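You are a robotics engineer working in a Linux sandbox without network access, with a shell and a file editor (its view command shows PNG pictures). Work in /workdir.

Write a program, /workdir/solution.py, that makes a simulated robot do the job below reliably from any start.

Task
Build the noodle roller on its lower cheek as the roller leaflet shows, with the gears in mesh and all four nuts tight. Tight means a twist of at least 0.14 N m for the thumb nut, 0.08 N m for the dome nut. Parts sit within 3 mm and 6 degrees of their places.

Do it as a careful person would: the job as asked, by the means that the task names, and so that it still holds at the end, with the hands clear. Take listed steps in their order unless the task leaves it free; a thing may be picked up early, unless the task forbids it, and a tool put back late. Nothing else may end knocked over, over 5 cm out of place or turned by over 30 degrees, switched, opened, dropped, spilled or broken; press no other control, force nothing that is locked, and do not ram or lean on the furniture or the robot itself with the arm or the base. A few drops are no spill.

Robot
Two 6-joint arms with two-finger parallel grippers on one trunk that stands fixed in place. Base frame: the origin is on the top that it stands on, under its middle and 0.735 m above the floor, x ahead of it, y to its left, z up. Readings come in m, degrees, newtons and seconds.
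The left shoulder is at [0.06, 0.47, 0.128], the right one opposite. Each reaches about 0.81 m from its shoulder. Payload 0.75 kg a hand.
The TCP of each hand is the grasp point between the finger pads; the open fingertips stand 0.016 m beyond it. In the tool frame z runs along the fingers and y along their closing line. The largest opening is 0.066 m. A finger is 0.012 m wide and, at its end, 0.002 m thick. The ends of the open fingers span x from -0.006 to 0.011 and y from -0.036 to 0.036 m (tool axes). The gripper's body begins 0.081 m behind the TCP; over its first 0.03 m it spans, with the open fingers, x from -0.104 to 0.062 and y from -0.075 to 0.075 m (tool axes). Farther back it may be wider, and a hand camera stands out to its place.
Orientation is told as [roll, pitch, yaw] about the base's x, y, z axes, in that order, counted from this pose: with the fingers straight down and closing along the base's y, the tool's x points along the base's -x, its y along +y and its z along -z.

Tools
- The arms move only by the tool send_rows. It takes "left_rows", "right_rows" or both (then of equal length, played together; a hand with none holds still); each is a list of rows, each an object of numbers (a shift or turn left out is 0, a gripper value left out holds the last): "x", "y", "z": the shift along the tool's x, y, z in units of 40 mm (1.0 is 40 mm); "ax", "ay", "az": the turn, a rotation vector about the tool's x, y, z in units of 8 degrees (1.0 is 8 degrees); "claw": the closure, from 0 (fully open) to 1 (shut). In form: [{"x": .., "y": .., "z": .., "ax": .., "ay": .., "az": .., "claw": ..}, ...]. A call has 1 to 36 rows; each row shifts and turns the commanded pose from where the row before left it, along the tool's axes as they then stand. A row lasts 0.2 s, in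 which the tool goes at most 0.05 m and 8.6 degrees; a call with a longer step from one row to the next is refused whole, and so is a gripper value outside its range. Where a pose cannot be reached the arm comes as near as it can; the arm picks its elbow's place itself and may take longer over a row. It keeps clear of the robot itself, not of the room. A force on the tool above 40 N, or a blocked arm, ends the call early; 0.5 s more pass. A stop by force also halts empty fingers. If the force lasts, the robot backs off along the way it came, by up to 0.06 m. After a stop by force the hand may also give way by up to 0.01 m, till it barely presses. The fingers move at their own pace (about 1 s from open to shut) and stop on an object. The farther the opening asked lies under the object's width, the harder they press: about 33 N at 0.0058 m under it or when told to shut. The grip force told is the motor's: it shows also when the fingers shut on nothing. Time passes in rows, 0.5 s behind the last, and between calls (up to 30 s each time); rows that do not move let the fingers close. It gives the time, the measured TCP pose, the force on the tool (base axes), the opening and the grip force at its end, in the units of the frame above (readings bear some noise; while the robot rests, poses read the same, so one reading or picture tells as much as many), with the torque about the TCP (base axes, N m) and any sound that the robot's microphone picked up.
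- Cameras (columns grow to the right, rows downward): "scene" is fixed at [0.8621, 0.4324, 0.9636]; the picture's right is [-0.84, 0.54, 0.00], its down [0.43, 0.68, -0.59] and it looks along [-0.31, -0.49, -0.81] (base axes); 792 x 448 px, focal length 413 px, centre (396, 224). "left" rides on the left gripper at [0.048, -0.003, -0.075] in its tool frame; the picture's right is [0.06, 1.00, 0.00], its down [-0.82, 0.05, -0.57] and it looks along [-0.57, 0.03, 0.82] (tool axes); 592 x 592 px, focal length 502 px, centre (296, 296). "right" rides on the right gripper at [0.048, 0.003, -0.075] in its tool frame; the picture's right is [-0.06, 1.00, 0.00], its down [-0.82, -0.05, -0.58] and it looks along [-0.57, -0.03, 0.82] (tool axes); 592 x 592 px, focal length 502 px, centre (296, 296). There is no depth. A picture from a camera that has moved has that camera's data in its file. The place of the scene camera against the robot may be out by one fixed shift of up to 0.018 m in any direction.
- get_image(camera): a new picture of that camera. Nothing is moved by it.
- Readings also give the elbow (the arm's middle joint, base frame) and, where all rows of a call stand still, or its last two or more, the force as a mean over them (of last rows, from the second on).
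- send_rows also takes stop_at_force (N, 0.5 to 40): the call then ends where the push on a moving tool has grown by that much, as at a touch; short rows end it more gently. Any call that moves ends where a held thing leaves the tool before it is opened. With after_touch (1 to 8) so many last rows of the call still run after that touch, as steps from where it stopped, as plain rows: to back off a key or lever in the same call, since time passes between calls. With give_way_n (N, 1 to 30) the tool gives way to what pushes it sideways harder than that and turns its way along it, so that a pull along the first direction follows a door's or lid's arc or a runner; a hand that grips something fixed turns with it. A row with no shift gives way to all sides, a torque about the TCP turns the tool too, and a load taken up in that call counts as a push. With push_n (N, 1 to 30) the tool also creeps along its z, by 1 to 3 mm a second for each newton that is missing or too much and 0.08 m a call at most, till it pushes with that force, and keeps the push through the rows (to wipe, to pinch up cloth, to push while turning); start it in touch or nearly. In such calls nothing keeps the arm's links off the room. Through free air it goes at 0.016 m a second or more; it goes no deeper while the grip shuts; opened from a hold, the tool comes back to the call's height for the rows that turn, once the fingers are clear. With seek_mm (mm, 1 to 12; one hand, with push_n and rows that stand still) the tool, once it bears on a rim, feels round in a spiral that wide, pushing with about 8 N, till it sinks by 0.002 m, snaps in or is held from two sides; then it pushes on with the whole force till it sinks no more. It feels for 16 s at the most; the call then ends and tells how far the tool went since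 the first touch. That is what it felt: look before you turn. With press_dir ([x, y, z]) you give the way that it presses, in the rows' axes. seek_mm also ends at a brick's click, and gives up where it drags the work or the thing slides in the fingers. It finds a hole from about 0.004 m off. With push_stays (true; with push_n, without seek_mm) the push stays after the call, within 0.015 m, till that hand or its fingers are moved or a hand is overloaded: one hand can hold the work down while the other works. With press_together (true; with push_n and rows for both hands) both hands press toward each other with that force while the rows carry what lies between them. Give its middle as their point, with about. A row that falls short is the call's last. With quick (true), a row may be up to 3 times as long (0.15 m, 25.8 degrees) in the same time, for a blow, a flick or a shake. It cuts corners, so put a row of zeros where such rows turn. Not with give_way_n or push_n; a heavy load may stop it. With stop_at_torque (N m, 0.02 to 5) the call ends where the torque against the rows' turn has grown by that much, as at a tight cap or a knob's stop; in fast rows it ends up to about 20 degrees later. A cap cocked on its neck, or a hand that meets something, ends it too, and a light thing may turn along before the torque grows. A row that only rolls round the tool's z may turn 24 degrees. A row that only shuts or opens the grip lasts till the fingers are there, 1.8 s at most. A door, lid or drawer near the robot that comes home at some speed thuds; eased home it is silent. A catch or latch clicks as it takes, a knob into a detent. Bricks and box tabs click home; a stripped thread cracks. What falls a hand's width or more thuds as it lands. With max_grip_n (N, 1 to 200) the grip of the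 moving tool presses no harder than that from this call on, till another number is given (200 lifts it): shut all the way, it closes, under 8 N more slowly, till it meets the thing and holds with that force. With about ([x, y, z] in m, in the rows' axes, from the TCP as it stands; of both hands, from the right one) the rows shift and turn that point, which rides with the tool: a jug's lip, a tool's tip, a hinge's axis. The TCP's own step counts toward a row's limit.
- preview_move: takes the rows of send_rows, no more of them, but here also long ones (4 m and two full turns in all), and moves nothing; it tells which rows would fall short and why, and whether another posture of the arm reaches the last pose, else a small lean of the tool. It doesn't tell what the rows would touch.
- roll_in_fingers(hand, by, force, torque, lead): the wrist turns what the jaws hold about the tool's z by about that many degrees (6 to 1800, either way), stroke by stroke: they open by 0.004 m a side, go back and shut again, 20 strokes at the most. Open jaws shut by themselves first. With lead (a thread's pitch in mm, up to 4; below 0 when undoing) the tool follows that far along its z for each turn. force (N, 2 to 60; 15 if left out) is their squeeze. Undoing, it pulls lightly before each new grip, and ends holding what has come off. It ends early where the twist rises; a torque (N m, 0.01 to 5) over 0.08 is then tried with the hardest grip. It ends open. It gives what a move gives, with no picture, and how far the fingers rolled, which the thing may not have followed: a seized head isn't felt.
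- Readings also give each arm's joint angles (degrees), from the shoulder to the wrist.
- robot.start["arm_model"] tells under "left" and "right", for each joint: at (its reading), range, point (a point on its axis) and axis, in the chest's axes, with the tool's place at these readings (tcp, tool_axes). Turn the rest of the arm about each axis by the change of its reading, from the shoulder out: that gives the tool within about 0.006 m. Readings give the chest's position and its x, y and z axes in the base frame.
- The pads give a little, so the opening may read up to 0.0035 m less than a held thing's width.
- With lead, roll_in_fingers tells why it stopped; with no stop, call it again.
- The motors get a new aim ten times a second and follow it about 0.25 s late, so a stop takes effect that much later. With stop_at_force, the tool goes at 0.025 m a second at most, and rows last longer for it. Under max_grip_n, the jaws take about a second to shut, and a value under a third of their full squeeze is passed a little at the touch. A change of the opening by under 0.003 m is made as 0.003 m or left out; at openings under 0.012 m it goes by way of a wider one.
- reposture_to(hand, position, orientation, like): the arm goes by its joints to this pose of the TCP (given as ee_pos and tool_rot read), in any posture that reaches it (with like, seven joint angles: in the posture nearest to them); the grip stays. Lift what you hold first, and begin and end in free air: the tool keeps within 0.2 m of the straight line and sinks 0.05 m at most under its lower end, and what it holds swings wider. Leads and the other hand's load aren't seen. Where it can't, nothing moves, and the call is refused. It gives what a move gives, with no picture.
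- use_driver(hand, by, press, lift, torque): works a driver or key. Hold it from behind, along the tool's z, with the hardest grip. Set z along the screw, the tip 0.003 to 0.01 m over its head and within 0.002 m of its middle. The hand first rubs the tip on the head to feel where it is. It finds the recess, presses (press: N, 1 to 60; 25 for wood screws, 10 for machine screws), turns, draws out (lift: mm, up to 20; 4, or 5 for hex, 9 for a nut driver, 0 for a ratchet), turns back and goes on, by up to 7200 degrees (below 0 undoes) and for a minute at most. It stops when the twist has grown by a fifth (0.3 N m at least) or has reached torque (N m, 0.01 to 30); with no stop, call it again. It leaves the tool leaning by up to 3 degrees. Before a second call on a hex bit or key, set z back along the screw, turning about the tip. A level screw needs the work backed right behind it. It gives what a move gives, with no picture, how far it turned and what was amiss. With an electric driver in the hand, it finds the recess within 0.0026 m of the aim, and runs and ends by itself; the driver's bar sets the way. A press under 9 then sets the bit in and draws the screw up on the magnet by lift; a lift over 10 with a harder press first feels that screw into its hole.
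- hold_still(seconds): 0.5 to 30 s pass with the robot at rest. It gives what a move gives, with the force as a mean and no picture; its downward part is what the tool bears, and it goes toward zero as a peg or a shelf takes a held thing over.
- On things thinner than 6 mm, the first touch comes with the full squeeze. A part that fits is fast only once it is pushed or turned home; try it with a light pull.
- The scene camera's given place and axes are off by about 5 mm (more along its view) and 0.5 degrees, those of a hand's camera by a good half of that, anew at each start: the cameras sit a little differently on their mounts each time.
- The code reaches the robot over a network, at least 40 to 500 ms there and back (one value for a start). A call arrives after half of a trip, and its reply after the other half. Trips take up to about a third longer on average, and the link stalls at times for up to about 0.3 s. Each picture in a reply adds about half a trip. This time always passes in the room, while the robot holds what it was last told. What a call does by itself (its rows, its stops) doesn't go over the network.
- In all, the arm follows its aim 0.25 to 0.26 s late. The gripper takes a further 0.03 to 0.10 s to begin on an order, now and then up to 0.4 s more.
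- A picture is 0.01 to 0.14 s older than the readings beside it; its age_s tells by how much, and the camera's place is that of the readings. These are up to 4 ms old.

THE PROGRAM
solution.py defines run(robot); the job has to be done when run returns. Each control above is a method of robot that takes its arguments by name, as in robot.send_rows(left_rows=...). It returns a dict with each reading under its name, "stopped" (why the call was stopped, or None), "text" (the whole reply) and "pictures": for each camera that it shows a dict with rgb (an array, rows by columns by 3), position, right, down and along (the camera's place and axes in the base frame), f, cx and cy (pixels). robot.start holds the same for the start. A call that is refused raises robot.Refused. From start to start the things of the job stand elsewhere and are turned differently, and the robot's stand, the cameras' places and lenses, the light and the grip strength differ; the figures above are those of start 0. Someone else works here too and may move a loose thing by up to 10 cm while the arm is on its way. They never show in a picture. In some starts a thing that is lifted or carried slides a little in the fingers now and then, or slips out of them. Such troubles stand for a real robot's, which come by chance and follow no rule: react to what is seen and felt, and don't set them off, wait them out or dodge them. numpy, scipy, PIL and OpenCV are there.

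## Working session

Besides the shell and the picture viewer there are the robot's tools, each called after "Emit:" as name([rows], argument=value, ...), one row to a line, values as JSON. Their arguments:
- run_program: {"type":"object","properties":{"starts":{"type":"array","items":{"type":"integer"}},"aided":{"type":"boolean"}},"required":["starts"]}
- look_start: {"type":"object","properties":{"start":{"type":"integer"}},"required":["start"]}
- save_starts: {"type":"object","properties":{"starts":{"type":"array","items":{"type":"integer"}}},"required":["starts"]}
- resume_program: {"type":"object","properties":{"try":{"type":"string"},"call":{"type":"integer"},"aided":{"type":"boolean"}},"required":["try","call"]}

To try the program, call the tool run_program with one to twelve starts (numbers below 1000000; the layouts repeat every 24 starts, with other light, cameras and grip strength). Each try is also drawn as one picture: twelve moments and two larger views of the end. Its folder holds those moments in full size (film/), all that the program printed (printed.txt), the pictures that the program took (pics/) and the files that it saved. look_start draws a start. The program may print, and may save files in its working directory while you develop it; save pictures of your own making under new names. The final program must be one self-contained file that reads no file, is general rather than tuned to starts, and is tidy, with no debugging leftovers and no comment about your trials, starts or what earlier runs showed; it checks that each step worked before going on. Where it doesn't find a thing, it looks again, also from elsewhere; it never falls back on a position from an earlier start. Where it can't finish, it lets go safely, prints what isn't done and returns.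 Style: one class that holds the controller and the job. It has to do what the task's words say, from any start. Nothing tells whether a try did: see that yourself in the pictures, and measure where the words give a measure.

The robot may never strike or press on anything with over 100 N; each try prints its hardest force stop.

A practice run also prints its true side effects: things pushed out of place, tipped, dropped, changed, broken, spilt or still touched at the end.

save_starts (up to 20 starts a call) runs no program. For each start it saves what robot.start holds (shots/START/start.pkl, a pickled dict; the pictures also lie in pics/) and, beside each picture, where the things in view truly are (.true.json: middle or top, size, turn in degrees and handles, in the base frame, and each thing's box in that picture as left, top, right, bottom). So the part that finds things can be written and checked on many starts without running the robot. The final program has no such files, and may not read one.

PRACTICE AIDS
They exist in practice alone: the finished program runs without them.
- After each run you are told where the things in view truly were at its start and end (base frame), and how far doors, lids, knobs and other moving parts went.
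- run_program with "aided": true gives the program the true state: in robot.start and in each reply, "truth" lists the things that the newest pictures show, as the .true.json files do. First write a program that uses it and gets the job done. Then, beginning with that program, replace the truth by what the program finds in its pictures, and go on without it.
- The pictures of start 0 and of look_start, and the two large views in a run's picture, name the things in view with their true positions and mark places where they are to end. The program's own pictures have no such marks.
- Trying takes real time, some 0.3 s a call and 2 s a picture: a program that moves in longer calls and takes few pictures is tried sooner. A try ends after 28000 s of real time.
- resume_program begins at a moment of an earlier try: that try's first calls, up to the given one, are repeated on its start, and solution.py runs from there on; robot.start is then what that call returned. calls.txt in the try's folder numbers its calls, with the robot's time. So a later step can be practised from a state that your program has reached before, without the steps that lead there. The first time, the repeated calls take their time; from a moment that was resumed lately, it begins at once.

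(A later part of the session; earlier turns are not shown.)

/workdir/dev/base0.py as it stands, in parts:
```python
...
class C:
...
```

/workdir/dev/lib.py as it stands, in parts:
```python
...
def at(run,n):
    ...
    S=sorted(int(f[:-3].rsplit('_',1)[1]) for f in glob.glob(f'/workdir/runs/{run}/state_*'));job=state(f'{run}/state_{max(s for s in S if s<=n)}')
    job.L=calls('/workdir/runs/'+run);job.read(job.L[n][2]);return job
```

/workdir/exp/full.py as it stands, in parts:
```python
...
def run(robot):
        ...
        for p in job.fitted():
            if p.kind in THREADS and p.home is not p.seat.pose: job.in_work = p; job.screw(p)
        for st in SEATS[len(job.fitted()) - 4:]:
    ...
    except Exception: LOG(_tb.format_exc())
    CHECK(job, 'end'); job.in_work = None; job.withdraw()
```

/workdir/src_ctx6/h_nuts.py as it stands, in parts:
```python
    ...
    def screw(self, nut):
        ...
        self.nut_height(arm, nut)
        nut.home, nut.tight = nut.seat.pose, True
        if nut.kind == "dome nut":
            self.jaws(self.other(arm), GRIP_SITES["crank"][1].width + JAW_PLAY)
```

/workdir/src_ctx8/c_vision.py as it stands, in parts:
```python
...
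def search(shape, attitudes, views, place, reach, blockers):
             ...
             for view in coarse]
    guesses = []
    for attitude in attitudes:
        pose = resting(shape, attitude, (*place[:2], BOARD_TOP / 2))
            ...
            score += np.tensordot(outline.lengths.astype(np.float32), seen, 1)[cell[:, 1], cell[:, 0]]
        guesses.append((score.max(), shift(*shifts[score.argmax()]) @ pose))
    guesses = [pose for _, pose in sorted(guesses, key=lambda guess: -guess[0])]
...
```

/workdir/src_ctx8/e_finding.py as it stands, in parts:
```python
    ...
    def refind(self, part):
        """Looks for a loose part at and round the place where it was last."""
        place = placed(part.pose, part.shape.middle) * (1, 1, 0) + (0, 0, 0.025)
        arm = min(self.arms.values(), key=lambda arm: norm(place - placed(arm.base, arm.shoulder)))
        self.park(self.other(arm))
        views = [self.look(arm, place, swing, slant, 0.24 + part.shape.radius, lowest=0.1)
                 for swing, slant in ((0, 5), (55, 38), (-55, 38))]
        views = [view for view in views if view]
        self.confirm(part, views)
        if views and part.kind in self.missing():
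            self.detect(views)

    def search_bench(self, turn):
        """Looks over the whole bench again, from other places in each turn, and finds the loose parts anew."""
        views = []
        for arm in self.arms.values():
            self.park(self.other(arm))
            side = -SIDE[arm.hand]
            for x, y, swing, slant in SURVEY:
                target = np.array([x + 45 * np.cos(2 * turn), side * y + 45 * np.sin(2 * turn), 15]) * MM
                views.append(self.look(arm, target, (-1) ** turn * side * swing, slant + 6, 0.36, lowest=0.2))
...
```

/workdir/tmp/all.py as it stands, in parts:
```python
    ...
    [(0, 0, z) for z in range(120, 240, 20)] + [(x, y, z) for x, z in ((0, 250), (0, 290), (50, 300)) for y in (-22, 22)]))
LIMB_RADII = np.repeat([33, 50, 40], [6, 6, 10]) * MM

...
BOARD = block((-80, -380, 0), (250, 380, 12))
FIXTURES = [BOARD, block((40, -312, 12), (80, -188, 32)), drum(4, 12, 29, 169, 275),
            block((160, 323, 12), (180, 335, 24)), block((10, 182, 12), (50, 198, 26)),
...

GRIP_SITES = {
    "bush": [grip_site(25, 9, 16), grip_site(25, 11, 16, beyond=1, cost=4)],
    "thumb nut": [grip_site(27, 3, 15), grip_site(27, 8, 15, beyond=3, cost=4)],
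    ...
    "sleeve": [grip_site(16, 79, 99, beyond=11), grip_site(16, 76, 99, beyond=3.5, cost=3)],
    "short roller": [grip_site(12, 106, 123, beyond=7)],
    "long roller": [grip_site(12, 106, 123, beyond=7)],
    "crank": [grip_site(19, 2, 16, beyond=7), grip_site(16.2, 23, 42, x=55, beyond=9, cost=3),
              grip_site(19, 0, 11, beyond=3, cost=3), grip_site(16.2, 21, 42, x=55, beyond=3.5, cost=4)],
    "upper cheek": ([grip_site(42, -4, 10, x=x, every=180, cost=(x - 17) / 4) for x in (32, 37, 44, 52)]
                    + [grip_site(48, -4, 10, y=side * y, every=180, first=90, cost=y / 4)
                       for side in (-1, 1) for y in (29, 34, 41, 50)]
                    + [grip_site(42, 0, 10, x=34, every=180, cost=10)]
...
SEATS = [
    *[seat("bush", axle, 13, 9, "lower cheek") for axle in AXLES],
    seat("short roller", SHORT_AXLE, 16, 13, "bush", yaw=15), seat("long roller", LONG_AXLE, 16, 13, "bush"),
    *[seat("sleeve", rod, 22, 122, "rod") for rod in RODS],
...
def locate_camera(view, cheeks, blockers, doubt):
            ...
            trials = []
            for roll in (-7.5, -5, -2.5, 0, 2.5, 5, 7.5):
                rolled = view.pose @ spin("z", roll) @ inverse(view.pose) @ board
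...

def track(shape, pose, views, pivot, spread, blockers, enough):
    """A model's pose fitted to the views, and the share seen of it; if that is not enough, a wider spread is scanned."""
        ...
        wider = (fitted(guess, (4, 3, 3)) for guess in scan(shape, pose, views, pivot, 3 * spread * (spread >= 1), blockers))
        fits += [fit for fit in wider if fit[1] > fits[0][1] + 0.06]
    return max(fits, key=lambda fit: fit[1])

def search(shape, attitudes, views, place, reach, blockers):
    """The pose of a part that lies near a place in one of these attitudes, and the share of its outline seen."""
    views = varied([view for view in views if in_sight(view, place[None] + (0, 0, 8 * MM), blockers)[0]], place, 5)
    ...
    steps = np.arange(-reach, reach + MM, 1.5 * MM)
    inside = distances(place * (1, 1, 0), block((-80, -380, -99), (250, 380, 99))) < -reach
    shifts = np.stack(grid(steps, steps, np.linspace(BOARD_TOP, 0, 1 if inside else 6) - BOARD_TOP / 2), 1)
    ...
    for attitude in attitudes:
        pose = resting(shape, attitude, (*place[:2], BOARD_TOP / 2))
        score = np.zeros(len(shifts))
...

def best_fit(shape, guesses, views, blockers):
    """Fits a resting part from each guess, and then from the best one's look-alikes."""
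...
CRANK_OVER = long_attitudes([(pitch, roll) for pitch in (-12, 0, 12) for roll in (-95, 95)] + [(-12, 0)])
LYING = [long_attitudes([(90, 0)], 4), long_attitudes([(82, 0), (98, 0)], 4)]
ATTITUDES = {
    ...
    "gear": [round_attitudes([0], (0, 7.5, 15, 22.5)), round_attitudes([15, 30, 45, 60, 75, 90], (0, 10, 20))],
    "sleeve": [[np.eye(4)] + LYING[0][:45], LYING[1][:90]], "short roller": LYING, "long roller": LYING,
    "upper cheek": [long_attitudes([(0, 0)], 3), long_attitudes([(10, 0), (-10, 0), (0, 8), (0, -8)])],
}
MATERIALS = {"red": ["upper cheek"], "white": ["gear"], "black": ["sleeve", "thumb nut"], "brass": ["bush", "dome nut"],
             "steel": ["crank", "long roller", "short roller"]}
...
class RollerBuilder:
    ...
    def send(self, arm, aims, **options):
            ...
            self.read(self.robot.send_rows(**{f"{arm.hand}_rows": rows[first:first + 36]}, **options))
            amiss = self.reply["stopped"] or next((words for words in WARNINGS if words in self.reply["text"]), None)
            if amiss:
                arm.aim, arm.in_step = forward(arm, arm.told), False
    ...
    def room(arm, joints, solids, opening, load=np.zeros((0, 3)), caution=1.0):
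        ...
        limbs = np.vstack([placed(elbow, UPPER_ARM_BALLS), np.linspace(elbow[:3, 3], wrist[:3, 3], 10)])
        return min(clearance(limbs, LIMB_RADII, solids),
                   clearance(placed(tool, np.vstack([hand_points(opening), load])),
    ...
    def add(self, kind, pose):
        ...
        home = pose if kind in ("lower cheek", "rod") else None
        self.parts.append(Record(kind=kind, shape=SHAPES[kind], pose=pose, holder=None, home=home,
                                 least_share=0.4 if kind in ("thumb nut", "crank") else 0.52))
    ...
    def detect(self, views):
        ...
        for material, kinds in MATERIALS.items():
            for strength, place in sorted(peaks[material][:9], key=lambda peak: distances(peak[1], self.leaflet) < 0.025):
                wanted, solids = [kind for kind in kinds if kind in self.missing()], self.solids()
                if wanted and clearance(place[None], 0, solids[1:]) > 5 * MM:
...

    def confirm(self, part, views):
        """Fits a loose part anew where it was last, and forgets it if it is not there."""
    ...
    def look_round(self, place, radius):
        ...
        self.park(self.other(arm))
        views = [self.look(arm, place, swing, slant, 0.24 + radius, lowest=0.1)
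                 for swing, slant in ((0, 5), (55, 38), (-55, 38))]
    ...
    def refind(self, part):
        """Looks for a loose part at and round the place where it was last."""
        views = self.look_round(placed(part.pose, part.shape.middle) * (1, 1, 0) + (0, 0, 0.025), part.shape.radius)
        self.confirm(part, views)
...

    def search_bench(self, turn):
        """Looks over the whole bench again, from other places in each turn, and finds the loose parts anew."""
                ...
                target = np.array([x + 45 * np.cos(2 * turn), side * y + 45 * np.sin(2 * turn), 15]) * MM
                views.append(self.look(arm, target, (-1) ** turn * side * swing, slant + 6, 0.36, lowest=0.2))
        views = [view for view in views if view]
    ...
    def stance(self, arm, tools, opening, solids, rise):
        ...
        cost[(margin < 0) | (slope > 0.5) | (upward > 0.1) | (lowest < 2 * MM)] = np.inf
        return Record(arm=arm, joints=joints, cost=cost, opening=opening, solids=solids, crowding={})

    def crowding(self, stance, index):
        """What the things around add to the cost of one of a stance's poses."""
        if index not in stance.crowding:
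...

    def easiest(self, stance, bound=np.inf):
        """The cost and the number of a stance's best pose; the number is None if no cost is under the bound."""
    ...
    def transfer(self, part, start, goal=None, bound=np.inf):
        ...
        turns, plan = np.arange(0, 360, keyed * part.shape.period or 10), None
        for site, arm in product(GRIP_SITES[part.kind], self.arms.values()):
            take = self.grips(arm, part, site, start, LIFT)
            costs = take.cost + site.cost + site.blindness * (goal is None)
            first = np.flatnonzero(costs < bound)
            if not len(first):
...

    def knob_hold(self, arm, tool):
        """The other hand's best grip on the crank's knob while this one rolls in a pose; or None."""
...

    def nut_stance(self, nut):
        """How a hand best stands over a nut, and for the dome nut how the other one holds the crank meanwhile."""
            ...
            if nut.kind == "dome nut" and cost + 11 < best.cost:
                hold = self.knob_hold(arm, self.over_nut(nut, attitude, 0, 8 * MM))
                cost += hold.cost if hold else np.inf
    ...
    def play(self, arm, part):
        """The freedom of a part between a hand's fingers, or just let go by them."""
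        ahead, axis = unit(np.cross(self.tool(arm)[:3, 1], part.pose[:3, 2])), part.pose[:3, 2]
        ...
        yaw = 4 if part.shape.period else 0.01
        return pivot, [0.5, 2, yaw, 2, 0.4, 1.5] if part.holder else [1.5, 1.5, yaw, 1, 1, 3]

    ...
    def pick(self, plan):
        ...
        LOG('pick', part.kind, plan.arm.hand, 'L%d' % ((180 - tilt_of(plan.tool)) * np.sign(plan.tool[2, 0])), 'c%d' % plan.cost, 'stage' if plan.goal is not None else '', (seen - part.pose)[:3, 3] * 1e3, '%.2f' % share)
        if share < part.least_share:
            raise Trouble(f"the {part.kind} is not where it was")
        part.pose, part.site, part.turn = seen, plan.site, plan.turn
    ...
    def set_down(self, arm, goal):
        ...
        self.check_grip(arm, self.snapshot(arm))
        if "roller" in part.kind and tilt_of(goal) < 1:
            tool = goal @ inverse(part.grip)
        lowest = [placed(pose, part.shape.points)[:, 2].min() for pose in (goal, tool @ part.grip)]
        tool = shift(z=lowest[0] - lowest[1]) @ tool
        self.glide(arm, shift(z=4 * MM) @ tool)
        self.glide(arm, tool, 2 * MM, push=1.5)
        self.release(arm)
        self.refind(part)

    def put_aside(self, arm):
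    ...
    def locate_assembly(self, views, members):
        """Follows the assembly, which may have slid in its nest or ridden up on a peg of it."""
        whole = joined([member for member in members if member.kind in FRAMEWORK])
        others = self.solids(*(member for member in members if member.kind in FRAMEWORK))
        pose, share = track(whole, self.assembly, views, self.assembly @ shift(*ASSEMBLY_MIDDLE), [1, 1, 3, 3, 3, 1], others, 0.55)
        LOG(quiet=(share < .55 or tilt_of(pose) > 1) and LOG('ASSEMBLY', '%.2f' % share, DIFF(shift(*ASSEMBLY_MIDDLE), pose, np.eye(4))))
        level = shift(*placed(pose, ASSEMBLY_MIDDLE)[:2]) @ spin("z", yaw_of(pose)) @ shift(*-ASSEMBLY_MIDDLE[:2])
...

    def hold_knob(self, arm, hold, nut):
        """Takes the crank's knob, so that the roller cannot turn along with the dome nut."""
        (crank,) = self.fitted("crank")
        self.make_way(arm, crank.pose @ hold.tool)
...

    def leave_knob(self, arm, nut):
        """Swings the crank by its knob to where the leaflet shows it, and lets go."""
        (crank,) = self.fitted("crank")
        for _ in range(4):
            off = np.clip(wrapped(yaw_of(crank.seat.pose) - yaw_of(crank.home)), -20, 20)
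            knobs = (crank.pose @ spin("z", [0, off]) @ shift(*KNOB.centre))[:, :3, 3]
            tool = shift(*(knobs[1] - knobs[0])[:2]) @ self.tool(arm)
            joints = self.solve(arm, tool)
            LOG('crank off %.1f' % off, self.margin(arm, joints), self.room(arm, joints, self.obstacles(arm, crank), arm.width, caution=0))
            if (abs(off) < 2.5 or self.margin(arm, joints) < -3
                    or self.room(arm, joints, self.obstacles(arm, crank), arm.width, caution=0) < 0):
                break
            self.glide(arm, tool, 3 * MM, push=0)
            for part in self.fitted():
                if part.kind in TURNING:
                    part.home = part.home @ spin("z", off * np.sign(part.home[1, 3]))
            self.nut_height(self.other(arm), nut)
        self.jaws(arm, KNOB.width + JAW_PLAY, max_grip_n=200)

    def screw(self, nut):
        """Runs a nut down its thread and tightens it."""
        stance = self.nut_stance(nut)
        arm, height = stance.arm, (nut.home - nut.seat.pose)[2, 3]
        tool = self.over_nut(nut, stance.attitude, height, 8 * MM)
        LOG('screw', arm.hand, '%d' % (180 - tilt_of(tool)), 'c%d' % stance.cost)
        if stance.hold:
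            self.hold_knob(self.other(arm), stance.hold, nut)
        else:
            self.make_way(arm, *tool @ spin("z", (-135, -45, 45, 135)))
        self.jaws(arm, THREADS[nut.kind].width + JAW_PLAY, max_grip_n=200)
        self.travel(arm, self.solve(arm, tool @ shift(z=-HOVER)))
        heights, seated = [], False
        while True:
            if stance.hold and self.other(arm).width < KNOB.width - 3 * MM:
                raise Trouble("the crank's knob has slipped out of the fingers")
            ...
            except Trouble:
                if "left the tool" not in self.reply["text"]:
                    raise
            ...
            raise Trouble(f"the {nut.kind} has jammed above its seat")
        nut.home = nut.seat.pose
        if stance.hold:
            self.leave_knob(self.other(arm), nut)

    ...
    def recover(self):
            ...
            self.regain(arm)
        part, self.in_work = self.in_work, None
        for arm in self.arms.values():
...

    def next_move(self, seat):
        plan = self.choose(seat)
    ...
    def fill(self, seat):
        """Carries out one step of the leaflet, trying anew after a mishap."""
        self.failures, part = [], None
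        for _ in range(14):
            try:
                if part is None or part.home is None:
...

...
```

```bash
cd /workdir && cp -r src src_023
cat > tmp/e.py <<'E'
exec(open('dev/ed.py').read())
# A
sub('a','np.repeat([33, 50, 40], [6, 6, 10])','np.repeat([31, 48, 51], [6, 6, 10])')
sub('d','clearance(limbs, LIMB_RADII, solids)','clearance(limbs, LIMB_RADII + caution * 3 * MM, solids)')
# B
sub('d','''            amiss = self.reply["stopped"] or next((words for words in WARNINGS if words in self.reply["text"]), None)
''','''            warnings = [words for words in WARNINGS if words in self.reply["text"] and "x" in rows[-1]]
            amiss = self.reply["stopped"] or ", ".join(warnings)
''')
sub('i','''        self.failures, part = [], None
        for _ in range(14):
            try:
''','''        self.failures, part, troubled = [], None, False
        for _ in range(MISHAPS + 10):
            try:
                if troubled:
                    self.recover()
                troubled = False
''')
sub('i','''                    raise
                self.recover()
''','''                    raise
                troubled = True
''')
sub('i','''                if seat.kind in THREADS:
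''','''                if seat.kind in THREADS and not part.tight:
''')
sub('i','''                    self.screw(part)
''','''                    self.screw(part)
                if seat.kind == "dome nut":
                    self.aim_crank(part)
''')
cut('i','        part, self.in_work = self.in_work, None','    def next_move','''        part = self.in_work
        if part and part.holder:
            self.put_aside(part.holder)
        elif part and part.home is None and not self.find_on_mate(part):
            self.refind(part)
        self.in_work = None

''')
sub('d','holder=None, home=home,','holder=None, home=home, tight=False,')
# C
sub('f','return Record(arm=arm, joints=joints, cost=cost,','return Record(arm=arm, joints=joints, raised=raised, cost=cost,')
cut('f','        """What the things around add','    def easiest','''        """What the things around add to the cost of one of a stance's poses, and of the way up from it."""
        if index not in stance.crowding:
            cost = 0.0
            for joints, least in zip(np.linspace(stance.joints[index], stance.raised[index], 3), (0.5, 1, 1.5)):
                hand = stance.arm, joints, stance.solids, stance.opening
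                room = self.room(*hand, caution=3.5)
                if room < 0 and (room < -0.012 or self.room(*hand, caution=least) < 0):
                    cost = np.inf
                    break
                cost = max(cost, -0.5 * room / MM)
            stance.crowding[index] = cost
        return stance.crowding[index]

''')
# D
sub('g','''        return pivot, [0.5, 2, yaw, 2, 0.4, 1.5] if part.holder else [1.5, 1.5, yaw, 1, 1, 3]''','''        if part.home is not None:
            return pivot, [0.8, 0.8, yaw, 0.5, 0.5, 2]
        return pivot, [0.5, 2, yaw, 2, 0.4, 1.5] if part.holder else [1.5, 1.5, yaw, 0.9, 0.9, 3]''')
sub('g','''or just let go by them."""''','''just let go by them, or on its thread."""''')
# E
sub('c','def track(shape, pose, views, pivot, spread, blockers, enough):','def track(shape, pose, views, pivot, spread, blockers, enough, gain=0.06):')
sub('c','fits[0][1] + 0.06]','fits[0][1] + gain]')
cut('g','        whole = joined(','        LOG(quiet=(share','''        framework = [member for member in members if member.kind in FRAMEWORK]
        others = self.solids(*framework) + [solid for arm in self.arms.values() if arm.held
                                            for solid in solids_at(self.tool(arm) @ arm.held.grip, arm.held.shape.solids)]
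        pose, share = track(joined(framework), self.assembly, views, self.assembly @ shift(*ASSEMBLY_MIDDLE),
                            [1, 1, 3, 3, 3, 1], others, 0.55, gain=0.22)
''')
# F, G
sub('h','''if "left the tool" not in self.reply["text"]:''','''if not any(words in self.reply["text"] for words in ("left the tool", "out of reach")):''')
cut('f','    def knob_hold','    def nut_stance','''    def knob_hold(self, arm, more_solids):
        """A hand's best grip on the crank's knob; its cost is infinite if there is none."""
        (crank,) = self.fitted("crank")
        holds = self.stance(arm, crank.pose @ KNOB.tools, KNOB.width + JAW_PLAY, self.solids() + more_solids, LIFT)
        cost, index = self.easiest(holds)
        return Record(cost=cost, arm=arm, tool=KNOB.tools[index or 0], joints=holds.joints[index or 0])

''')
cut('f','                hold = self.knob_hold(','            for roll in','''                tool = self.over_nut(nut, attitude, 0, 8 * MM)
                rolling = solids_at(tool, ROLLING_HAND) + self.body(arm, self.solve(arm, tool))[-1:]
                hold = self.knob_hold(self.other(arm), rolling)
                cost += hold.cost
                solids += self.body(hold.arm, hold.joints, KNOB.width + JAW_PLAY)
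''')
sub('h','''    def hold_knob(self, arm, hold, nut):
        """Takes the crank's knob, so that the roller cannot turn along with the dome nut."""
        (crank,) = self.fitted("crank")''','''    def hold_knob(self, hold, nut):
        arm, (crank,) = hold.arm, self.fitted("crank")''')
cut('h','    def leave_knob','    def screw','''    def leave_knob(self, arm, nut):
        self.jaws(arm, KNOB.width + JAW_PLAY, max_grip_n=200)
        self.make_way(arm, *shift(z=[0, LIFT]) @ self.tool(arm))
        self.glide(arm, shift(z=LIFT) @ self.tool(arm))
        self.nut_height(arm, nut)

    def aim_crank(self, nut):
        """Swings the crank by its knob to where the leaflet shows it."""
        def swing():
            angle = np.clip(wrapped(yaw_of(crank.seat.pose) - yaw_of(crank.home)), -20, 20)
            knobs = (crank.pose @ spin("z", [0, angle]) @ shift(*KNOB.centre))[:, :3, 3]
            return angle, shift(*knobs[1] - knobs[0])

        (crank,) = self.fitted("crank")
        for _ in range(6):
            angle, motion = swing()
            LOG('crank off %.1f' % angle)
            if abs(angle) < 3:
                return
            at_end = solids_at(inverse(motion), self.solids(crank))
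            hold = min((self.knob_hold(arm, at_end) for arm in self.arms.values()), key=lambda hold: hold.cost)
            if hold.cost == np.inf:
                break
            self.hold_knob(hold, nut)
            angle, motion = swing()
            self.glide(hold.arm, motion @ self.tool(hold.arm), 3 * MM, push=0)
            for part in self.fitted():
                if part.kind in TURNING:
                    part.home = part.home @ spin("z", angle * np.sign(part.home[1, 3]))
            self.leave_knob(hold.arm, nut)
        raise Trouble("the crank cannot be turned to its place")

''')
sub('h','''        """Runs a nut down its thread and tightens it."""''','''        """Runs a nut down its thread and tightens it; for the dome nut, the other hand keeps the crank from turning."""''')
sub('h','self.hold_knob(self.other(arm), stance.hold, nut)','self.hold_knob(stance.hold, nut)')
sub('h','stance.hold and self.other(arm).width','stance.hold and stance.hold.arm.width')
sub('h','self.leave_knob(self.other(arm), nut)','self.leave_knob(stance.hold.arm, nut)')
sub('h','        nut.home = nut.seat.pose\n','        nut.home, nut.tight = nut.seat.pose, True\n')
# H
sub('b','grip_site(25, 11, 16, beyond=1, cost=4)','grip_site(25, 10.5, 16, beyond=3.5, cost=4)')
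sub('b','first=90, cost=y / 4)\n                       for side in (-1, 1) for y in (29, 34, 41, 50)]','first=90, cost=cost)\n                       for side in (-1, 1) for y, cost in ((30, 13), (34, 8.5), (41, 10), (50, 12.5))]')
# I
sub('g','''        if share < part.least_share:
            raise Trouble(f"the {part.kind} is not where''','''        if share < part.least_share - 0.08:
            raise Trouble(f"the {part.kind} is not where''')
# J
sub('b','block((40, -312, 12), (80, -188, 32))','block((40, -312, 12), (80, -188, 28))')
sub('b','''    "short roller": [grip_site(12, 106, 123, beyond=7)],
    "long roller": [grip_site(12, 106, 123, beyond=7)],
''','''    "short roller": [JOURNAL, BARREL],
    "long roller": [JOURNAL, BARREL],
''')
sub('b','GRIP_SITES = {','JOURNAL, BARREL = grip_site(12, 106, 123, beyond=7), grip_site(28, 60, 80, beyond=9, cost=20)\nGRIP_SITES = {')
sub('f','''        for site, arm in product(GRIP_SITES[part.kind], self.arms.values()):
''','''        for site, arm in product(GRIP_SITES[part.kind], self.arms.values()):
            if site is JOURNAL and max(tilt_of(start), tilt_of(end)) > 25:
                continue
''')
sub('g','''        if "roller" in part.kind and tilt_of(goal) < 1:
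            tool = goal @ inverse(part.grip)
        lowest = [placed(pose, part.shape.points)[:, 2].min() for pose in (goal, tool @ part.grip)]
        tool = shift(z=lowest[0] - lowest[1]) @ tool
        self.glide(arm, shift(z=4 * MM) @ tool)
        self.glide(arm, tool, 2 * MM, push=1.5)
''','''        if "roller" in part.kind and tilt_of(goal) < 1:
            self.settle(arm, shift(z=17 * MM) @ goal @ inverse(part.grip), part.grip[:3, 3])
            self.sink(arm, goal, 1.5 * MM, 8)
        else:
            lowest = [placed(pose, part.shape.points)[:, 2].min() for pose in (goal, tool @ part.grip)]
            tool = shift(z=lowest[0] - lowest[1]) @ tool
            self.glide(arm, shift(z=4 * MM) @ tool)
            self.glide(arm, tool, 2 * MM, push=1.5)
''')
sub('c','''def search(shape, attitudes, views, place, reach, blockers):
    """The pose of a part that lies near a place in one of these attitudes, and the share of its outline seen."""''','''def search(shape, attitudes, views, place, reach, blockers, grounds):
    """The pose of a part that rests near a place, in one of these attitudes on one of these heights, and its share seen."""''')
cut('c','    inside = distances(place * (1, 1, 0)','    cells = ','''    shifts = np.stack(grid(steps, steps, grounds - np.mean(grounds)), 1)
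''')
sub('c','(*place[:2], BOARD_TOP / 2))','(*place[:2], np.mean(grounds)))')
sub('c','''LYING = [long_attitudes([(90, 0)], 4), long_attitudes([(82, 0), (98, 0)], 4)]''','''LYING, PROPPED = long_attitudes([(90, 0)], 4), long_attitudes([(82, 0), (73, 0), (98, 0), (107, 0)], 4)
ROLLER_WAYS = [LYING + round_attitudes([0], (0, 30, 60)), PROPPED]''')
sub('c','''"sleeve": [[np.eye(4)] + LYING[0][:45], LYING[1][:90]], "short roller": LYING, "long roller": LYING,''','''"sleeve": [[np.eye(4)] + LYING[:45], PROPPED[:180]], "short roller": ROLLER_WAYS, "long roller": ROLLER_WAYS,''')
cut('e','                wanted, solids = [kind','    def confirm','''                wanted = [kind for kind in kinds if kind in self.missing()]
                if wanted and clearance(place[None], 0, self.solids()[1:]) > 5 * MM:
                    inland = (np.abs(place - BOARD.pose[:3, 3]) < BOARD.half - 0.02)[:2].all()
                    self.recognise(wanted, views, place, 7 * MM, np.linspace(BOARD_TOP, 0, 1 if inland else 6))

    def recognise(self, kinds, views, place, doubt, grounds):
        """Adds the one of these kinds that fits near a place, if any does; the usual attitudes are tried first."""
        best, solids = (0.0, None, None), self.solids()
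        for stage, kind in product((0, 1), kinds):
            if best[0] < 0.67:
                shape = SHAPES[kind]
                pose, share = search(shape, ATTITUDES[kind][stage], views, place, 0.35 * shape.radius + doubt, solids, grounds)
                if share > best[0] and clearance(placed(pose, [shape.middle]), 0, solids) > MM:
                    best = share, kind, at_rest(shape, pose)
        LOG('detect', best[1], round(best[0], 2), place * 1e3)
        if best[0] > 0.59:
            self.add(*best[1:])

''')
sub('e','for strength, place in sorted','for _, place in sorted')
sub('e','0.24 + radius, lowest=0.1)','0.24 + radius, lowest=0.07 + 1.8 * radius)')
cut('e','        views = self.look_round(placed(part.pose','    def search_bench','''        place = placed(part.pose, part.shape.middle) * (1, 1, 0)
        views = self.look_round(place + (0, 0, 0.025), part.shape.radius)
        self.confirm(part, views)
        if views and part.kind in self.missing():
            self.detect(views)
        for height in self.ledges(place):
            if part.kind in self.missing():
                spot = place + (0, 0, height + 0.01)
                sights = views if height < 0.06 else self.look_round(spot, part.shape.radius)
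                self.recognise([part.kind], sights, spot, 0.04 - 0.2 * part.shape.radius, np.array([height]))

    def ledges(self, place):
        """The heights of the flat tops round a place."""
        tops = [(solid.pose[2, 3] + solid.half[2], solid) for solid in self.solids()
                if not solid.round and solid.half[:2].min() > 0.012 and tilt_of(solid.pose) < 6]
        return sorted({round(top, 3) for top, solid in tops if distances(place + (0, 0, top), solid) < 0.035})

''')
sub('e','slant + 6, 0.36, lowest=0.2)','slant + 6, 0.36, lowest=0.21)')
E
python3 tmp/e.py; sed -i 's/job.in_work = None; job.withdraw()/job.withdraw()/; s/p.home is not p.seat.pose: job.in_work/not p.tight: job.in_work/' exp/full.py; grep -n "forget\|def layout" -A3 dev/lib.py | head; export OMP_NUM_THREADS=1; cat > tmp/q.py <<'E'
exec(open('/workdir/dev/rep.py').read())
for run,n,kind in (('023_start31',1036,'dome nut'),('023_start27',884,'dome nut'),('023_start33',803,'dome nut'),('023_start42',844,'dome nut'),('023_start36',304,'upper cheek')):
    job=at(run,n);arm,V=moment(job,run,n);p=in_work(job,arm,kind);job.snapshot=lambda a:V[a is not arm]
    print(run);job.inspect(arm,p);print('  off',(p.pose-job.seat_pose(p))[:3,3]*1e3)
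E
python3 tmp/q.py | cut -c1-170
```

```text
89:def layout(s):
90-    D=pickle.load(open(f'/workdir/lay/{s}.pk','rb'));job=RollerBuilder(Record(start=pickle.load(open(f'/workdir/shots/{s}/start.pkl','rb'))))
91-    for h,a in job.arms.items(): vars(a).update(D['arms'][h]);a.told=PARKED.copy()
92-    for k,p in D['parts']: job.add(k,p)Traceback (most recent call last):
  File "/workdir/tmp/q.py", line 3, in <module>
    job=at(run,n);arm,V=moment(job,run,n);p=in_work(job,arm,kind);job.snapshot=lambda a:V[a is not arm]
  File "<string>", line 114, in at
  File "/workdir/tmp/all.py", line 1101, in read
    told = np.delete(reply[f"{hand}_joint angles"], 2)
                     ~~~~~^^^^^^^^^^^^^^^^^^^^^^^^
KeyError: 'left_joint angles'
```

```bash
cd /workdir && export OMP_NUM_THREADS=1; sed -i "s/job.read(job.L\[n\]\[2\]);return job/job.read(next(c[2] for c in job.L[n::-1] if c[0]!='get_image'));return job/" dev/lib.py; python3 tmp/q.py | cut -c1-170; cat > tmp/q2.py <<'E'
exec(open('/workdir/dev/rep.py').read())
run='023_start25';job=at(run,236);arm,V=moment(job,run,236,False);job.fixtures=FIXTURES+[job.leaflet]
V=[loadview(f'runs/{run}/v/{k:04d}') for k in (230,233,236)]
for v in V: v.arm=arm
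job.look_round=lambda *a:V
p=next(p for p in job.parts if p.kind=='short roller');t=time.time();job.refind(p);print(time.time()-t,job.missing(),job.parts[-1].pose)
job.stances={};pl=job.choose(SEATS[2]);print(pl and (pl.cost,pl.goal))
E
python3 tmp/q2.py
```

```text
023_start31
see [-0.15 -0.24  0.   -0.26 -0.05  0.47] 0.72 A [ 0.08 -0.7   0.39  1.71 -1.18  0.15] O [-0.03  0.06  0.52] M [-0. -0.]
  off [-0.5  -0.53 -0.8 ]
023_start27
ASSEMBLY 0.81 [-0.1  -4.42  6.06 -0.04  2.69  3.01]
grip dome nut [ 0.13 -0.32 -0.    0.35 -0.03 -0.05] 0.69 0.0205
see [ 0.05 -0.29  0.   -0.06 -0.    0.06] 0.67 A [-0.14 -4.73  5.64 -0.49  2.43  2.99] O [-0.5   0.09  0.47] M [ 0.33 -0.15]
  off [ 4.45  2.19 17.93]
023_start33
see [ 0.03 -0.01 -0.   -0.12 -0.14  0.33] 0.65 A [-0.08 -0.41  0.28  0.86 -0.38  0.64] O [ 0.15 -1.04  0.85] M [ 0.23 -0.02]
  off [-0.05  0.86  5.44]
023_start42
see [-0.03  0.11  0.    0.22  0.2   0.06] 0.71 A [-0.27 -0.36  0.92 -0.19  0.18  0.53] O [-0.19 -0.9   0.46] M [0.01 0.03]
  off [0.66 0.75 5.6 ]
023_start36
grip upper cheek [-0.09 -0.22 -0.23  0.14  0.13 -0.27] 0.83 0.0477
see [ 0.12  0.    0.18 -0.13 -0.1   0.16] 0.86 A [-0.09 -0.01 -0.76 -0.11  0.76 -0.11] O [ 0.06 -0.63  0.18] M [-0.3   0.09]
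  off [-0.64  0.13 31.15]
confirm short roller [-2.41  1.43  0.22 -3.76 -3.64  1.63] 0.16
detect short roller 0.4 [130. -28.  21.]
detect None 0.0 [ 242. -304.   21.]
detect short roller 0.42 [  94. -132.   21.]
detect short roller 0.19 [ 122. -132.   21.]
detect short roller 0.36 [  90. -260.   21.]
detect short roller 0.54 [ 66. -36.  21.]
detect short roller 0.42 [ 198. -372.   21.]
detect short roller 0.3 [  70. -160.   21.]
detect short roller 0.35 [  74.44 -251.09   22.  ]
detect short roller 0.31 [  74.44 -251.09   38.  ]
35.24527192115784 Counter({'short roller': 1}) [[ 0.4   0.32  0.86  0.03]
 [-0.13  0.95 -0.29 -0.14]
 [-0.91  0.    0.42  0.02]
 [ 0.    0.    0.    1.  ]]
None
```

```bash
cd /workdir && export OMP_NUM_THREADS=1; cat > tmp/e.py <<'E'
exec(open('dev/ed.py').read())
sub('c','''    guesses = []
    for attitude in attitudes:''','''    guesses, near = [], [solid for solid in blockers if distances(place, solid) < 1.5 * reach]
    for attitude in attitudes:''')
sub('c','''        guesses.append((score.max()''','''        for solid in near:
            score *= distances(placed(pose, shape.middle) + shifts, solid) > 2 * MM
        guesses.append((score.max()''')
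E
python3 tmp/e.py; sed -i 's/t=time.time();job.refind/job.detect=lambda v:0;t=time.time();job.refind/' tmp/q2.py; python3 tmp/q2.py; sed -n '/^def closeups/,/^def fit_bodies/p;/^def edge_maps/,/^def scan/p;/^def agreement/,/^def ramp/p' src/c_vision.py
```

```text
confirm short roller [-2.41  1.43  0.22 -3.76 -3.64  1.63] 0.16
detect short roller 0.35 [  74.44 -251.09   22.  ]
detect short roller 0.31 [  74.44 -251.09   38.  ]
18.107144117355347 Counter({'short roller': 1}) [[ 0.4   0.32  0.86  0.03]
 [-0.13  0.95 -0.29 -0.14]
 [-0.91  0.    0.42  0.02]
 [ 0.    0.    0.    1.  ]]
None
def closeups(views, point, radius, sharpness):
    """Cut-outs round a point, at no more than so many pixels to the millimetre, the nearest first."""
    found = []
    for view in sorted(views, key=lambda view: norm(point - view.pose[:3, 3])):
        depth = placed(inverse(view.pose), point)[2]
        if depth < 0.03:
            continue
        middle, half = project(view, point), 1.2 * radius * view.focal / depth + 8
        (left, top), (right, bottom) = np.clip([middle - half, middle + half], 0, view.free.shape[::-1]).astype(int)
        free = view.free[top:bottom, left:right]
        if min(free.shape) < 16 or free.sum() < 0.15 * min(4 * half ** 2, view.free.size):
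            continue
        zoom = min(1.0, sharpness * depth / MM / view.focal)
        rgb, free = (cv2.resize(image, None, fx=zoom, fy=zoom, interpolation=cv2.INTER_AREA)
                     for image in (view.rgb[top:bottom, left:right], free))
        found.append(Record(rgb=rgb, free=free, pose=view.pose, focal=view.focal * zoom,
                            centre=(view.centre - (left, top) + 0.5) * zoom - 0.5,
                            movers=view.movers, blockers=view.blockers))
        found[-1].light = light(found[-1])
    return found


def varied(views, point, count):
    """So many views of a point that are near to it and differ in their direction."""
    chosen = []

    def worth(view):
        ray = view.pose[:3, 3] - point
        novelty = min([norm(unit(ray) - unit(other.pose[:3, 3] - point)) for other in chosen], default=1)
        return np.sqrt(novelty) / norm(ray)

    while len(chosen) < min(count, len(views)):
        chosen.append(max(views, key=worth))
    return chosen


def fit_bodies(bodies, freedoms, views, reaches, blockers):
def agreement(shape, pose, views, blockers=()):
    """The share of a part's outline that the close-ups confirm."""
    solids, confirmed, total = solids_at(pose, shape.solids) + list(blockers), 0.0, 15.0
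    for view in views:
        outline = outline_in(view, shape.edges, pose, solids)
        offsets, strength = snap(view.light, outline, 3)
        confirmed += outline.lengths @ (np.exp(-(offsets / 1.2) ** 2) * np.clip(strength / 0.15 - 0.1, 0, 1))
        total += outline.lengths.sum()
    return confirmed / total


# ---------------------------------------------------------------- finding loose parts

def ramp(values, low, high):
def edge_maps(view):
    """For eight directions and every pixel, how much an edge stands out there."""
    image = np.log(view.light + 0.012)
    right, down = cv2.Sobel(image, -1, 1, 0) / 8, cv2.Sobel(image, -1, 0, 1) / 8
    angles = np.arange(8) * np.pi / 8
    across = [norm(right * np.cos(angle) + down * np.sin(angle)) for angle in angles]
    maps = [np.maximum(across[k] - 1.5 * across[k - 4], 0) for k in range(8)]
    maps = [image / (image + 0.12) for image in maps]
    return np.array([blurred(image, 0.9) - 0.7 * blurred(image, 3) - 0.06 for image in maps]) * view.free


def edge_windows(view, half):
    """The edge maps in the window round each pixel."""
    maps = np.pad(edge_maps(view), ((0, 0), (half, half), (half, half)))
    return np.lib.stride_tricks.sliding_window_view(maps, (2 * half + 1,) * 2, axis=(1, 2))


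def scan(shape, pose, views, pivot, spread, blockers):
```

```bash
cd /workdir && export OMP_NUM_THREADS=1; cat > tmp/e.py <<'E'
exec(open('dev/ed.py').read())
sub('c','''LYING, PROPPED = long_attitudes([(90, 0)], 4), long_attitudes([(82, 0), (73, 0), (98, 0), (107, 0)], 4)
ROLLER_WAYS = [LYING + round_attitudes([0], (0, 30, 60)), PROPPED]''','''LYING = [long_attitudes([(90, 0)], 4), long_attitudes([(82, 0), (73, 0), (98, 0), (107, 0)], 4)]''')
sub('c','''"sleeve": [[np.eye(4)] + LYING[:45], PROPPED[:180]], "short roller": ROLLER_WAYS, "long roller": ROLLER_WAYS,''','''"sleeve": [LYING[0][:45], LYING[1][:180]], "short roller": LYING, "long roller": LYING,''')
sub('c','MATERIALS = {','TALL = ("sleeve", "short roller", "long roller")\nMATERIALS = {')
sub('c','def best_fit(','''def search_standing(shape, views, place, reach, blockers, ground):
    """The same for a tall part that stands on end."""
    pose, views = shift(*place[:2], ground), varied(views, place, 4)
    return track(shape, pose, views, pose, [0.9, 0.9, 8, reach / MM / 7, reach / MM / 7, 0.5], blockers, 0.7)


def best_fit(''')
cut('e','                shape = SHAPES[kind]\n','        LOG(\'detect','''                shape, reach = SHAPES[kind], 0.35 * SHAPES[kind].radius + doubt
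                fits = [search(shape, ATTITUDES[kind][stage], views, place, reach, solids, grounds)]
                if kind in TALL and stage == 0:
                    fits.append(search_standing(shape, views, place, reach, solids, grounds[0]))
                for pose, share in fits:
                    if share > best[0] and clearance(placed(pose, [shape.middle]), 0, solids) > MM:
                        best = share, kind, at_rest(shape, pose)
''')
E
python3 tmp/e.py; python3 tmp/q2.py;  (L=TROUBLE timeout 1500 python3 tmp/smoke.py 1 2 3 4 5 6 7 8 9 10 11 0 > tmp/s1.txt 2>&1 & L=TROUBLE timeout 1500 python3 tmp/smoke.py 12 13 14 15 16 17 18 19 20 21 22 23 > tmp/s2.txt 2>&1 &) ; sleep 500; cat tmp/s1.txt tmp/s2.txt | cut -c1-250 | head -60
```

```text
confirm short roller [-2.41  1.43  0.22 -3.76 -3.64  1.63] 0.16
detect short roller 0.35 [  74.44 -251.09   22.  ]
detect short roller 0.8 [  74.44 -251.09   38.  ]
13.095658540725708 Counter() [[ 1.    0.08 -0.    0.07]
 [-0.08  1.   -0.   -0.27]
 [ 0.    0.    1.    0.03]
 [ 0.    0.    0.    1.  ]]
(np.float64(5.595791303729065), None)
   TROUBLE search
1 ('bush', "Trouble('search')", ['<module>:30', 'fill:2250', 'next_move:2235', 'sb:16']) calls 16 sim 32s cpu 24s
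   TROUBLE search
2 ('bush', "Trouble('search')", ['<module>:30', 'fill:2250', 'next_move:2235', 'sb:16']) calls 21 sim 37s cpu 25s
3 ('bush', "Trouble('the bush cannot be brought to its seat')", ['<module>:30', 'fill:2269']) calls 248 sim 501s cpu 281s
12 ('bush', "Trouble('the bush cannot be brought to its seat')", ['<module>:30', 'fill:2269']) calls 235 sim 516s cpu 203s
13 [True, True] calls 472 sim 1112s cpu 95s
14 [True, True] calls 594 sim 1427s cpu 110s
15 [True, True] calls 521 sim 1212s cpu 74s
```

```bash
cd /workdir && export OMP_NUM_THREADS=1; pkill -f smoke.py; cat > tmp/q.py <<'E'
exec(open('/workdir/dev/lib.py').read())
def bite(site,lo,hi):
    P=np.c_[np.zeros((29,2)),np.linspace(lo,hi,29)*MM,np.ones(29)];T=(inverse(site.tools)@P.T)[:,:3]/MM;back=16.5-T[:,2]
    return ((back>.5)&(abs(T[:,0]-3.4)<4.5+.22*back)).mean(1)*(hi-lo)
sites={'9/5':grip_site(25,9,16),'9/3':grip_site(25,9,16,beyond=3),'9/1':grip_site(25,9,16,beyond=1),'10.5/3.5':grip_site(25,10.5,16,beyond=3.5),'11/5':grip_site(25,11,16),'11/1':grip_site(25,11,16,beyond=1)}
for s in map(int,sys.argv[1:]):
  for first in (0,1):
    job=layout(s);B=[p for p in job.parts if p.kind=='bush'];B[0].pose=B[0].home=SEATS[first].pose;p=B[1];st=SEATS[1-first];out=[]
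    for name,site in sites.items():
        b=(np.inf,)
        for arm in job.arms.values():
            S=job.grips(arm,p,site,st.pose,st.depth+HOVER);c,i=job.easiest(S)
            if i is not None: b=min(b,(c,'%s c%d a%d L%d b%.1f'%(arm.hand[0],c,AZIMUTHS[i],LEANS[i],bite(site,9,16)[i])))
        out.append(f'{name}: {b[-1]}')
    print(s,first,' | '.join(out))
E
(python3 tmp/q.py 1 2 > tmp/s1.txt & python3 tmp/q.py 3 12 > tmp/s2.txt; wait); cat tmp/s1.txt tmp/s2.txt
```

```text
1 0 9/5: inf | 9/3: inf | 9/1: inf | 10.5/3.5: inf | 11/5: inf | 11/1: r c4 a190 L-39 b0.7
1 1 9/5: l c7 a90 L-57 b4.6 | 9/3: l c7 a90 L-57 b4.6 | 9/1: l c7 a90 L-57 b1.9 | 10.5/3.5: l c7 a90 L-57 b3.6 | 11/5: l c7 a90 L-57 b2.7 | 11/1: l c6 a90 L-57 b0.0
2 0 9/5: inf | 9/3: inf | 9/1: inf | 10.5/3.5: inf | 11/5: inf | 11/1: inf
2 1 9/5: l c7 a90 L-57 b4.6 | 9/3: l c7 a90 L-57 b4.6 | 9/1: l c7 a90 L-57 b1.9 | 10.5/3.5: l c6 a90 L-57 b3.6 | 11/5: l c7 a90 L-57 b2.7 | 11/1: l c6 a90 L-57 b0.0
3 0 9/5: inf | 9/3: r c6 a200 L-54 b4.1 | 9/1: r c7 a200 L-54 b2.2 | 10.5/3.5: inf | 11/5: r c5 a190 L-51 b2.9 | 11/1: r c2 a190 L-45 b0.5
3 1 9/5: l c7 a90 L-63 b4.8 | 9/3: l c4 a160 L-54 b4.1 | 9/1: l c4 a160 L-54 b2.2 | 10.5/3.5: l c6 a90 L-63 b3.9 | 11/5: l c3 a170 L-51 b2.9 | 11/1: l c2 a170 L-48 b0.2
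12 0 9/5: inf | 9/3: inf | 9/1: inf | 10.5/3.5: inf | 11/5: inf | 11/1: inf
12 1 9/5: l c7 a90 L-63 b4.8 | 9/3: l c5 a160 L-54 b4.1 | 9/1: l c4 a160 L-54 b2.2 | 10.5/3.5: l c5 a160 L-57 b3.6 | 11/5: l c2 a170 L-51 b2.9 | 11/1: l c2 a170 L-48 b0.2
```

```bash
cd /workdir && export OMP_NUM_THREADS=1; cat > tmp/q3.py <<'E'
exec(open('/workdir/dev/lib.py').read())
R=[]
for d in sorted(glob.glob('runs/02[23]_*')):
    run=d[5:];job=state(run);L=calls(d);best={h:np.full(11,999.) for h in HANDS}
    for n,k,o in L:
        for h in HANDS:
            if h+'_rows' in k and 'leant' not in o['text']:
                arm=job.arms[h];q=np.delete(o[h+'_joint angles'],2)+arm.offsets
                e,w,t=(arm.base@l for l in links(arm,q));best[h]=np.minimum(best[h],distances(np.linspace(e[:3,3],w[:3,3],11),job.leaflet)*1e3)
    R+=list(best.values())
print(np.sort(R,0)[:6].round())
E
python3 tmp/q3.py
```

```text
[[46. 42. 39. 41. 42. 38. 42. 32. 34. 36. 39.]
 [51. 43. 39. 41. 43. 41. 42. 47. 50. 51. 46.]
 [54. 43. 40. 42. 44. 45. 47. 49. 50. 52. 50.]
 [54. 45. 41. 42. 45. 46. 47. 49. 51. 55. 52.]
 [54. 47. 42. 42. 45. 47. 48. 51. 53. 58. 54.]
 [56. 48. 45. 42. 45. 48. 49. 51. 57. 58. 55.]]
```

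```bash
cd /workdir && export OMP_NUM_THREADS=1; cat > tmp/e.py <<'E'
exec(open('dev/ed.py').read())
sub('a','np.repeat([31, 48, 51], [6, 6, 10])','np.repeat([31, 48, 47, 42], [6, 6, 8, 2])')
sub('b','grip_site(25, 10.5, 16, beyond=3.5, cost=4)','grip_site(25, 9, 16, beyond=3, cost=2), grip_site(25, 11, 16, cost=8)')
sub('b','for axle in AXLES],\n    seat("short','for axle in (SHORT_AXLE, LONG_AXLE)],\n    seat("short')
E
python3 tmp/e.py;  (L=TROUBLE timeout 2500 python3 tmp/smoke.py 1 2 3 4 5 6 7 8 9 10 11 0 > tmp/s1.txt 2>&1 & L=TROUBLE timeout 2500 python3 tmp/smoke.py 12 16 17 18 19 20 21 22 23 13 14 15 > tmp/s2.txt 2>&1 &) ; sleep 560; cat tmp/s1.txt tmp/s2.txt | cut -c1-250 | head -60
```

```text
   TROUBLE search
1 ('bush', "Trouble('search')", ['<module>:30', 'fill:2250', 'next_move:2235', 'sb:16']) calls 17 sim 32s cpu 32s
2 [True, True] calls 692 sim 1705s cpu 82s
3 [True, True] calls 537 sim 1281s cpu 116s
4 [True, True] calls 511 sim 1236s cpu 66s
5 [True, True] calls 501 sim 1156s cpu 83s
6 [True, True] calls 576 sim 1377s cpu 124s
12 [True, True] calls 682 sim 1675s cpu 98s
16 [True, True] calls 557 sim 1311s cpu 76s
17 ('bush', 'AttributeError("\'types.SimpleNamespace\' object has no attribute \'rgb\'")', ['<module>:30', 'fill:2254', 'set_down:1853', 'refind:1551', 'detect:1503', 'mat_colour:854', 'colour_logs:847', 'light:552']) calls 41 sim 87s cpu 34s
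18 [True, True] calls 585 sim 1385s cpu 112s
19 [True, True] calls 517 sim 1202s cpu 108s
20 [True, True] calls 486 sim 1123s cpu 62s
```

```bash
cd /workdir && export OMP_NUM_THREADS=1; cat > tmp/q.py <<'E'
exec(open('/workdir/dev/lib.py').read())
job=layout(1);pl=job.choose(SEATS[0]);b=pl.part;print(b.pose[:3,3]*1e3,pl.cost);b.pose=b.home=SEATS[0].pose
print(job.choose(SEATS[1]))
for p in job.parts:
    if p.kind=='bush' and p.home is None:
        print(p.pose[:3,3]*1e3,tilt_of(p.pose))
        for g,u in job.resting_places(p)[:3]:
            a,c=job.transfer(p,p.pose,g),job.transfer(p,g,None);print('   ',g[:3,3]*1e3,tilt_of(g),a and (a.cost,a.arm.hand),c and (c.cost,c.arm.hand))
print([(p.kind,(p.pose[:2,3]*1e3).round().tolist()) for p in job.parts[10:]])
E
python3 tmp/q.py
```

```text
[ 145.49 -331.09   12.  ] 7.993025463976196
None
[ 251.47 -323.04    8.96] 73.45525555013874
    [ -30. -130.   12.] 0.0 None None
    [-30. 290.  12.] 0.0 None (np.float64(10.711720314899301), 'left')
    [150.  30.  12.] 0.0 None (np.float64(15.265898180372542), 'left')
[  40.81 -351.06   12.  ] 0.0
    [ -30. -130.   12.] 0.0 (np.float64(1.9611263302052169), 'right') None
    [-30. 290.  12.] 0.0 None (np.float64(10.711720314899301), 'left')
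    [150.  30.  12.] 0.0 None (np.float64(15.265898180372542), 'left')
[  29.95 -137.     12.  ] 0.0
    [ -30. -130.   12.] 0.0 (np.float64(2.1430082583990204), 'right') None
    [-30. 290.  12.] 0.0 None (np.float64(10.711720314899301), 'left')
    [150.  30.  12.] 0.0 None (np.float64(15.265898180372542), 'left')
[('gear', [190.0, -22.0]), ('gear', [-13.0, 144.0]), ('thumb nut', [102.0, 141.0]), ('thumb nut', [167.0, 103.0]), ('thumb nut', [140.0, 424.0]), ('dome nut', [-58.0, -67.0]), ('bush', [251.0, -323.0]), ('bush', [0.0, -15.0]), ('bush', [41.0, -351.0]), ('bush', [30.0, -137.0]), ('crank', [232.0, 249.0])]
```

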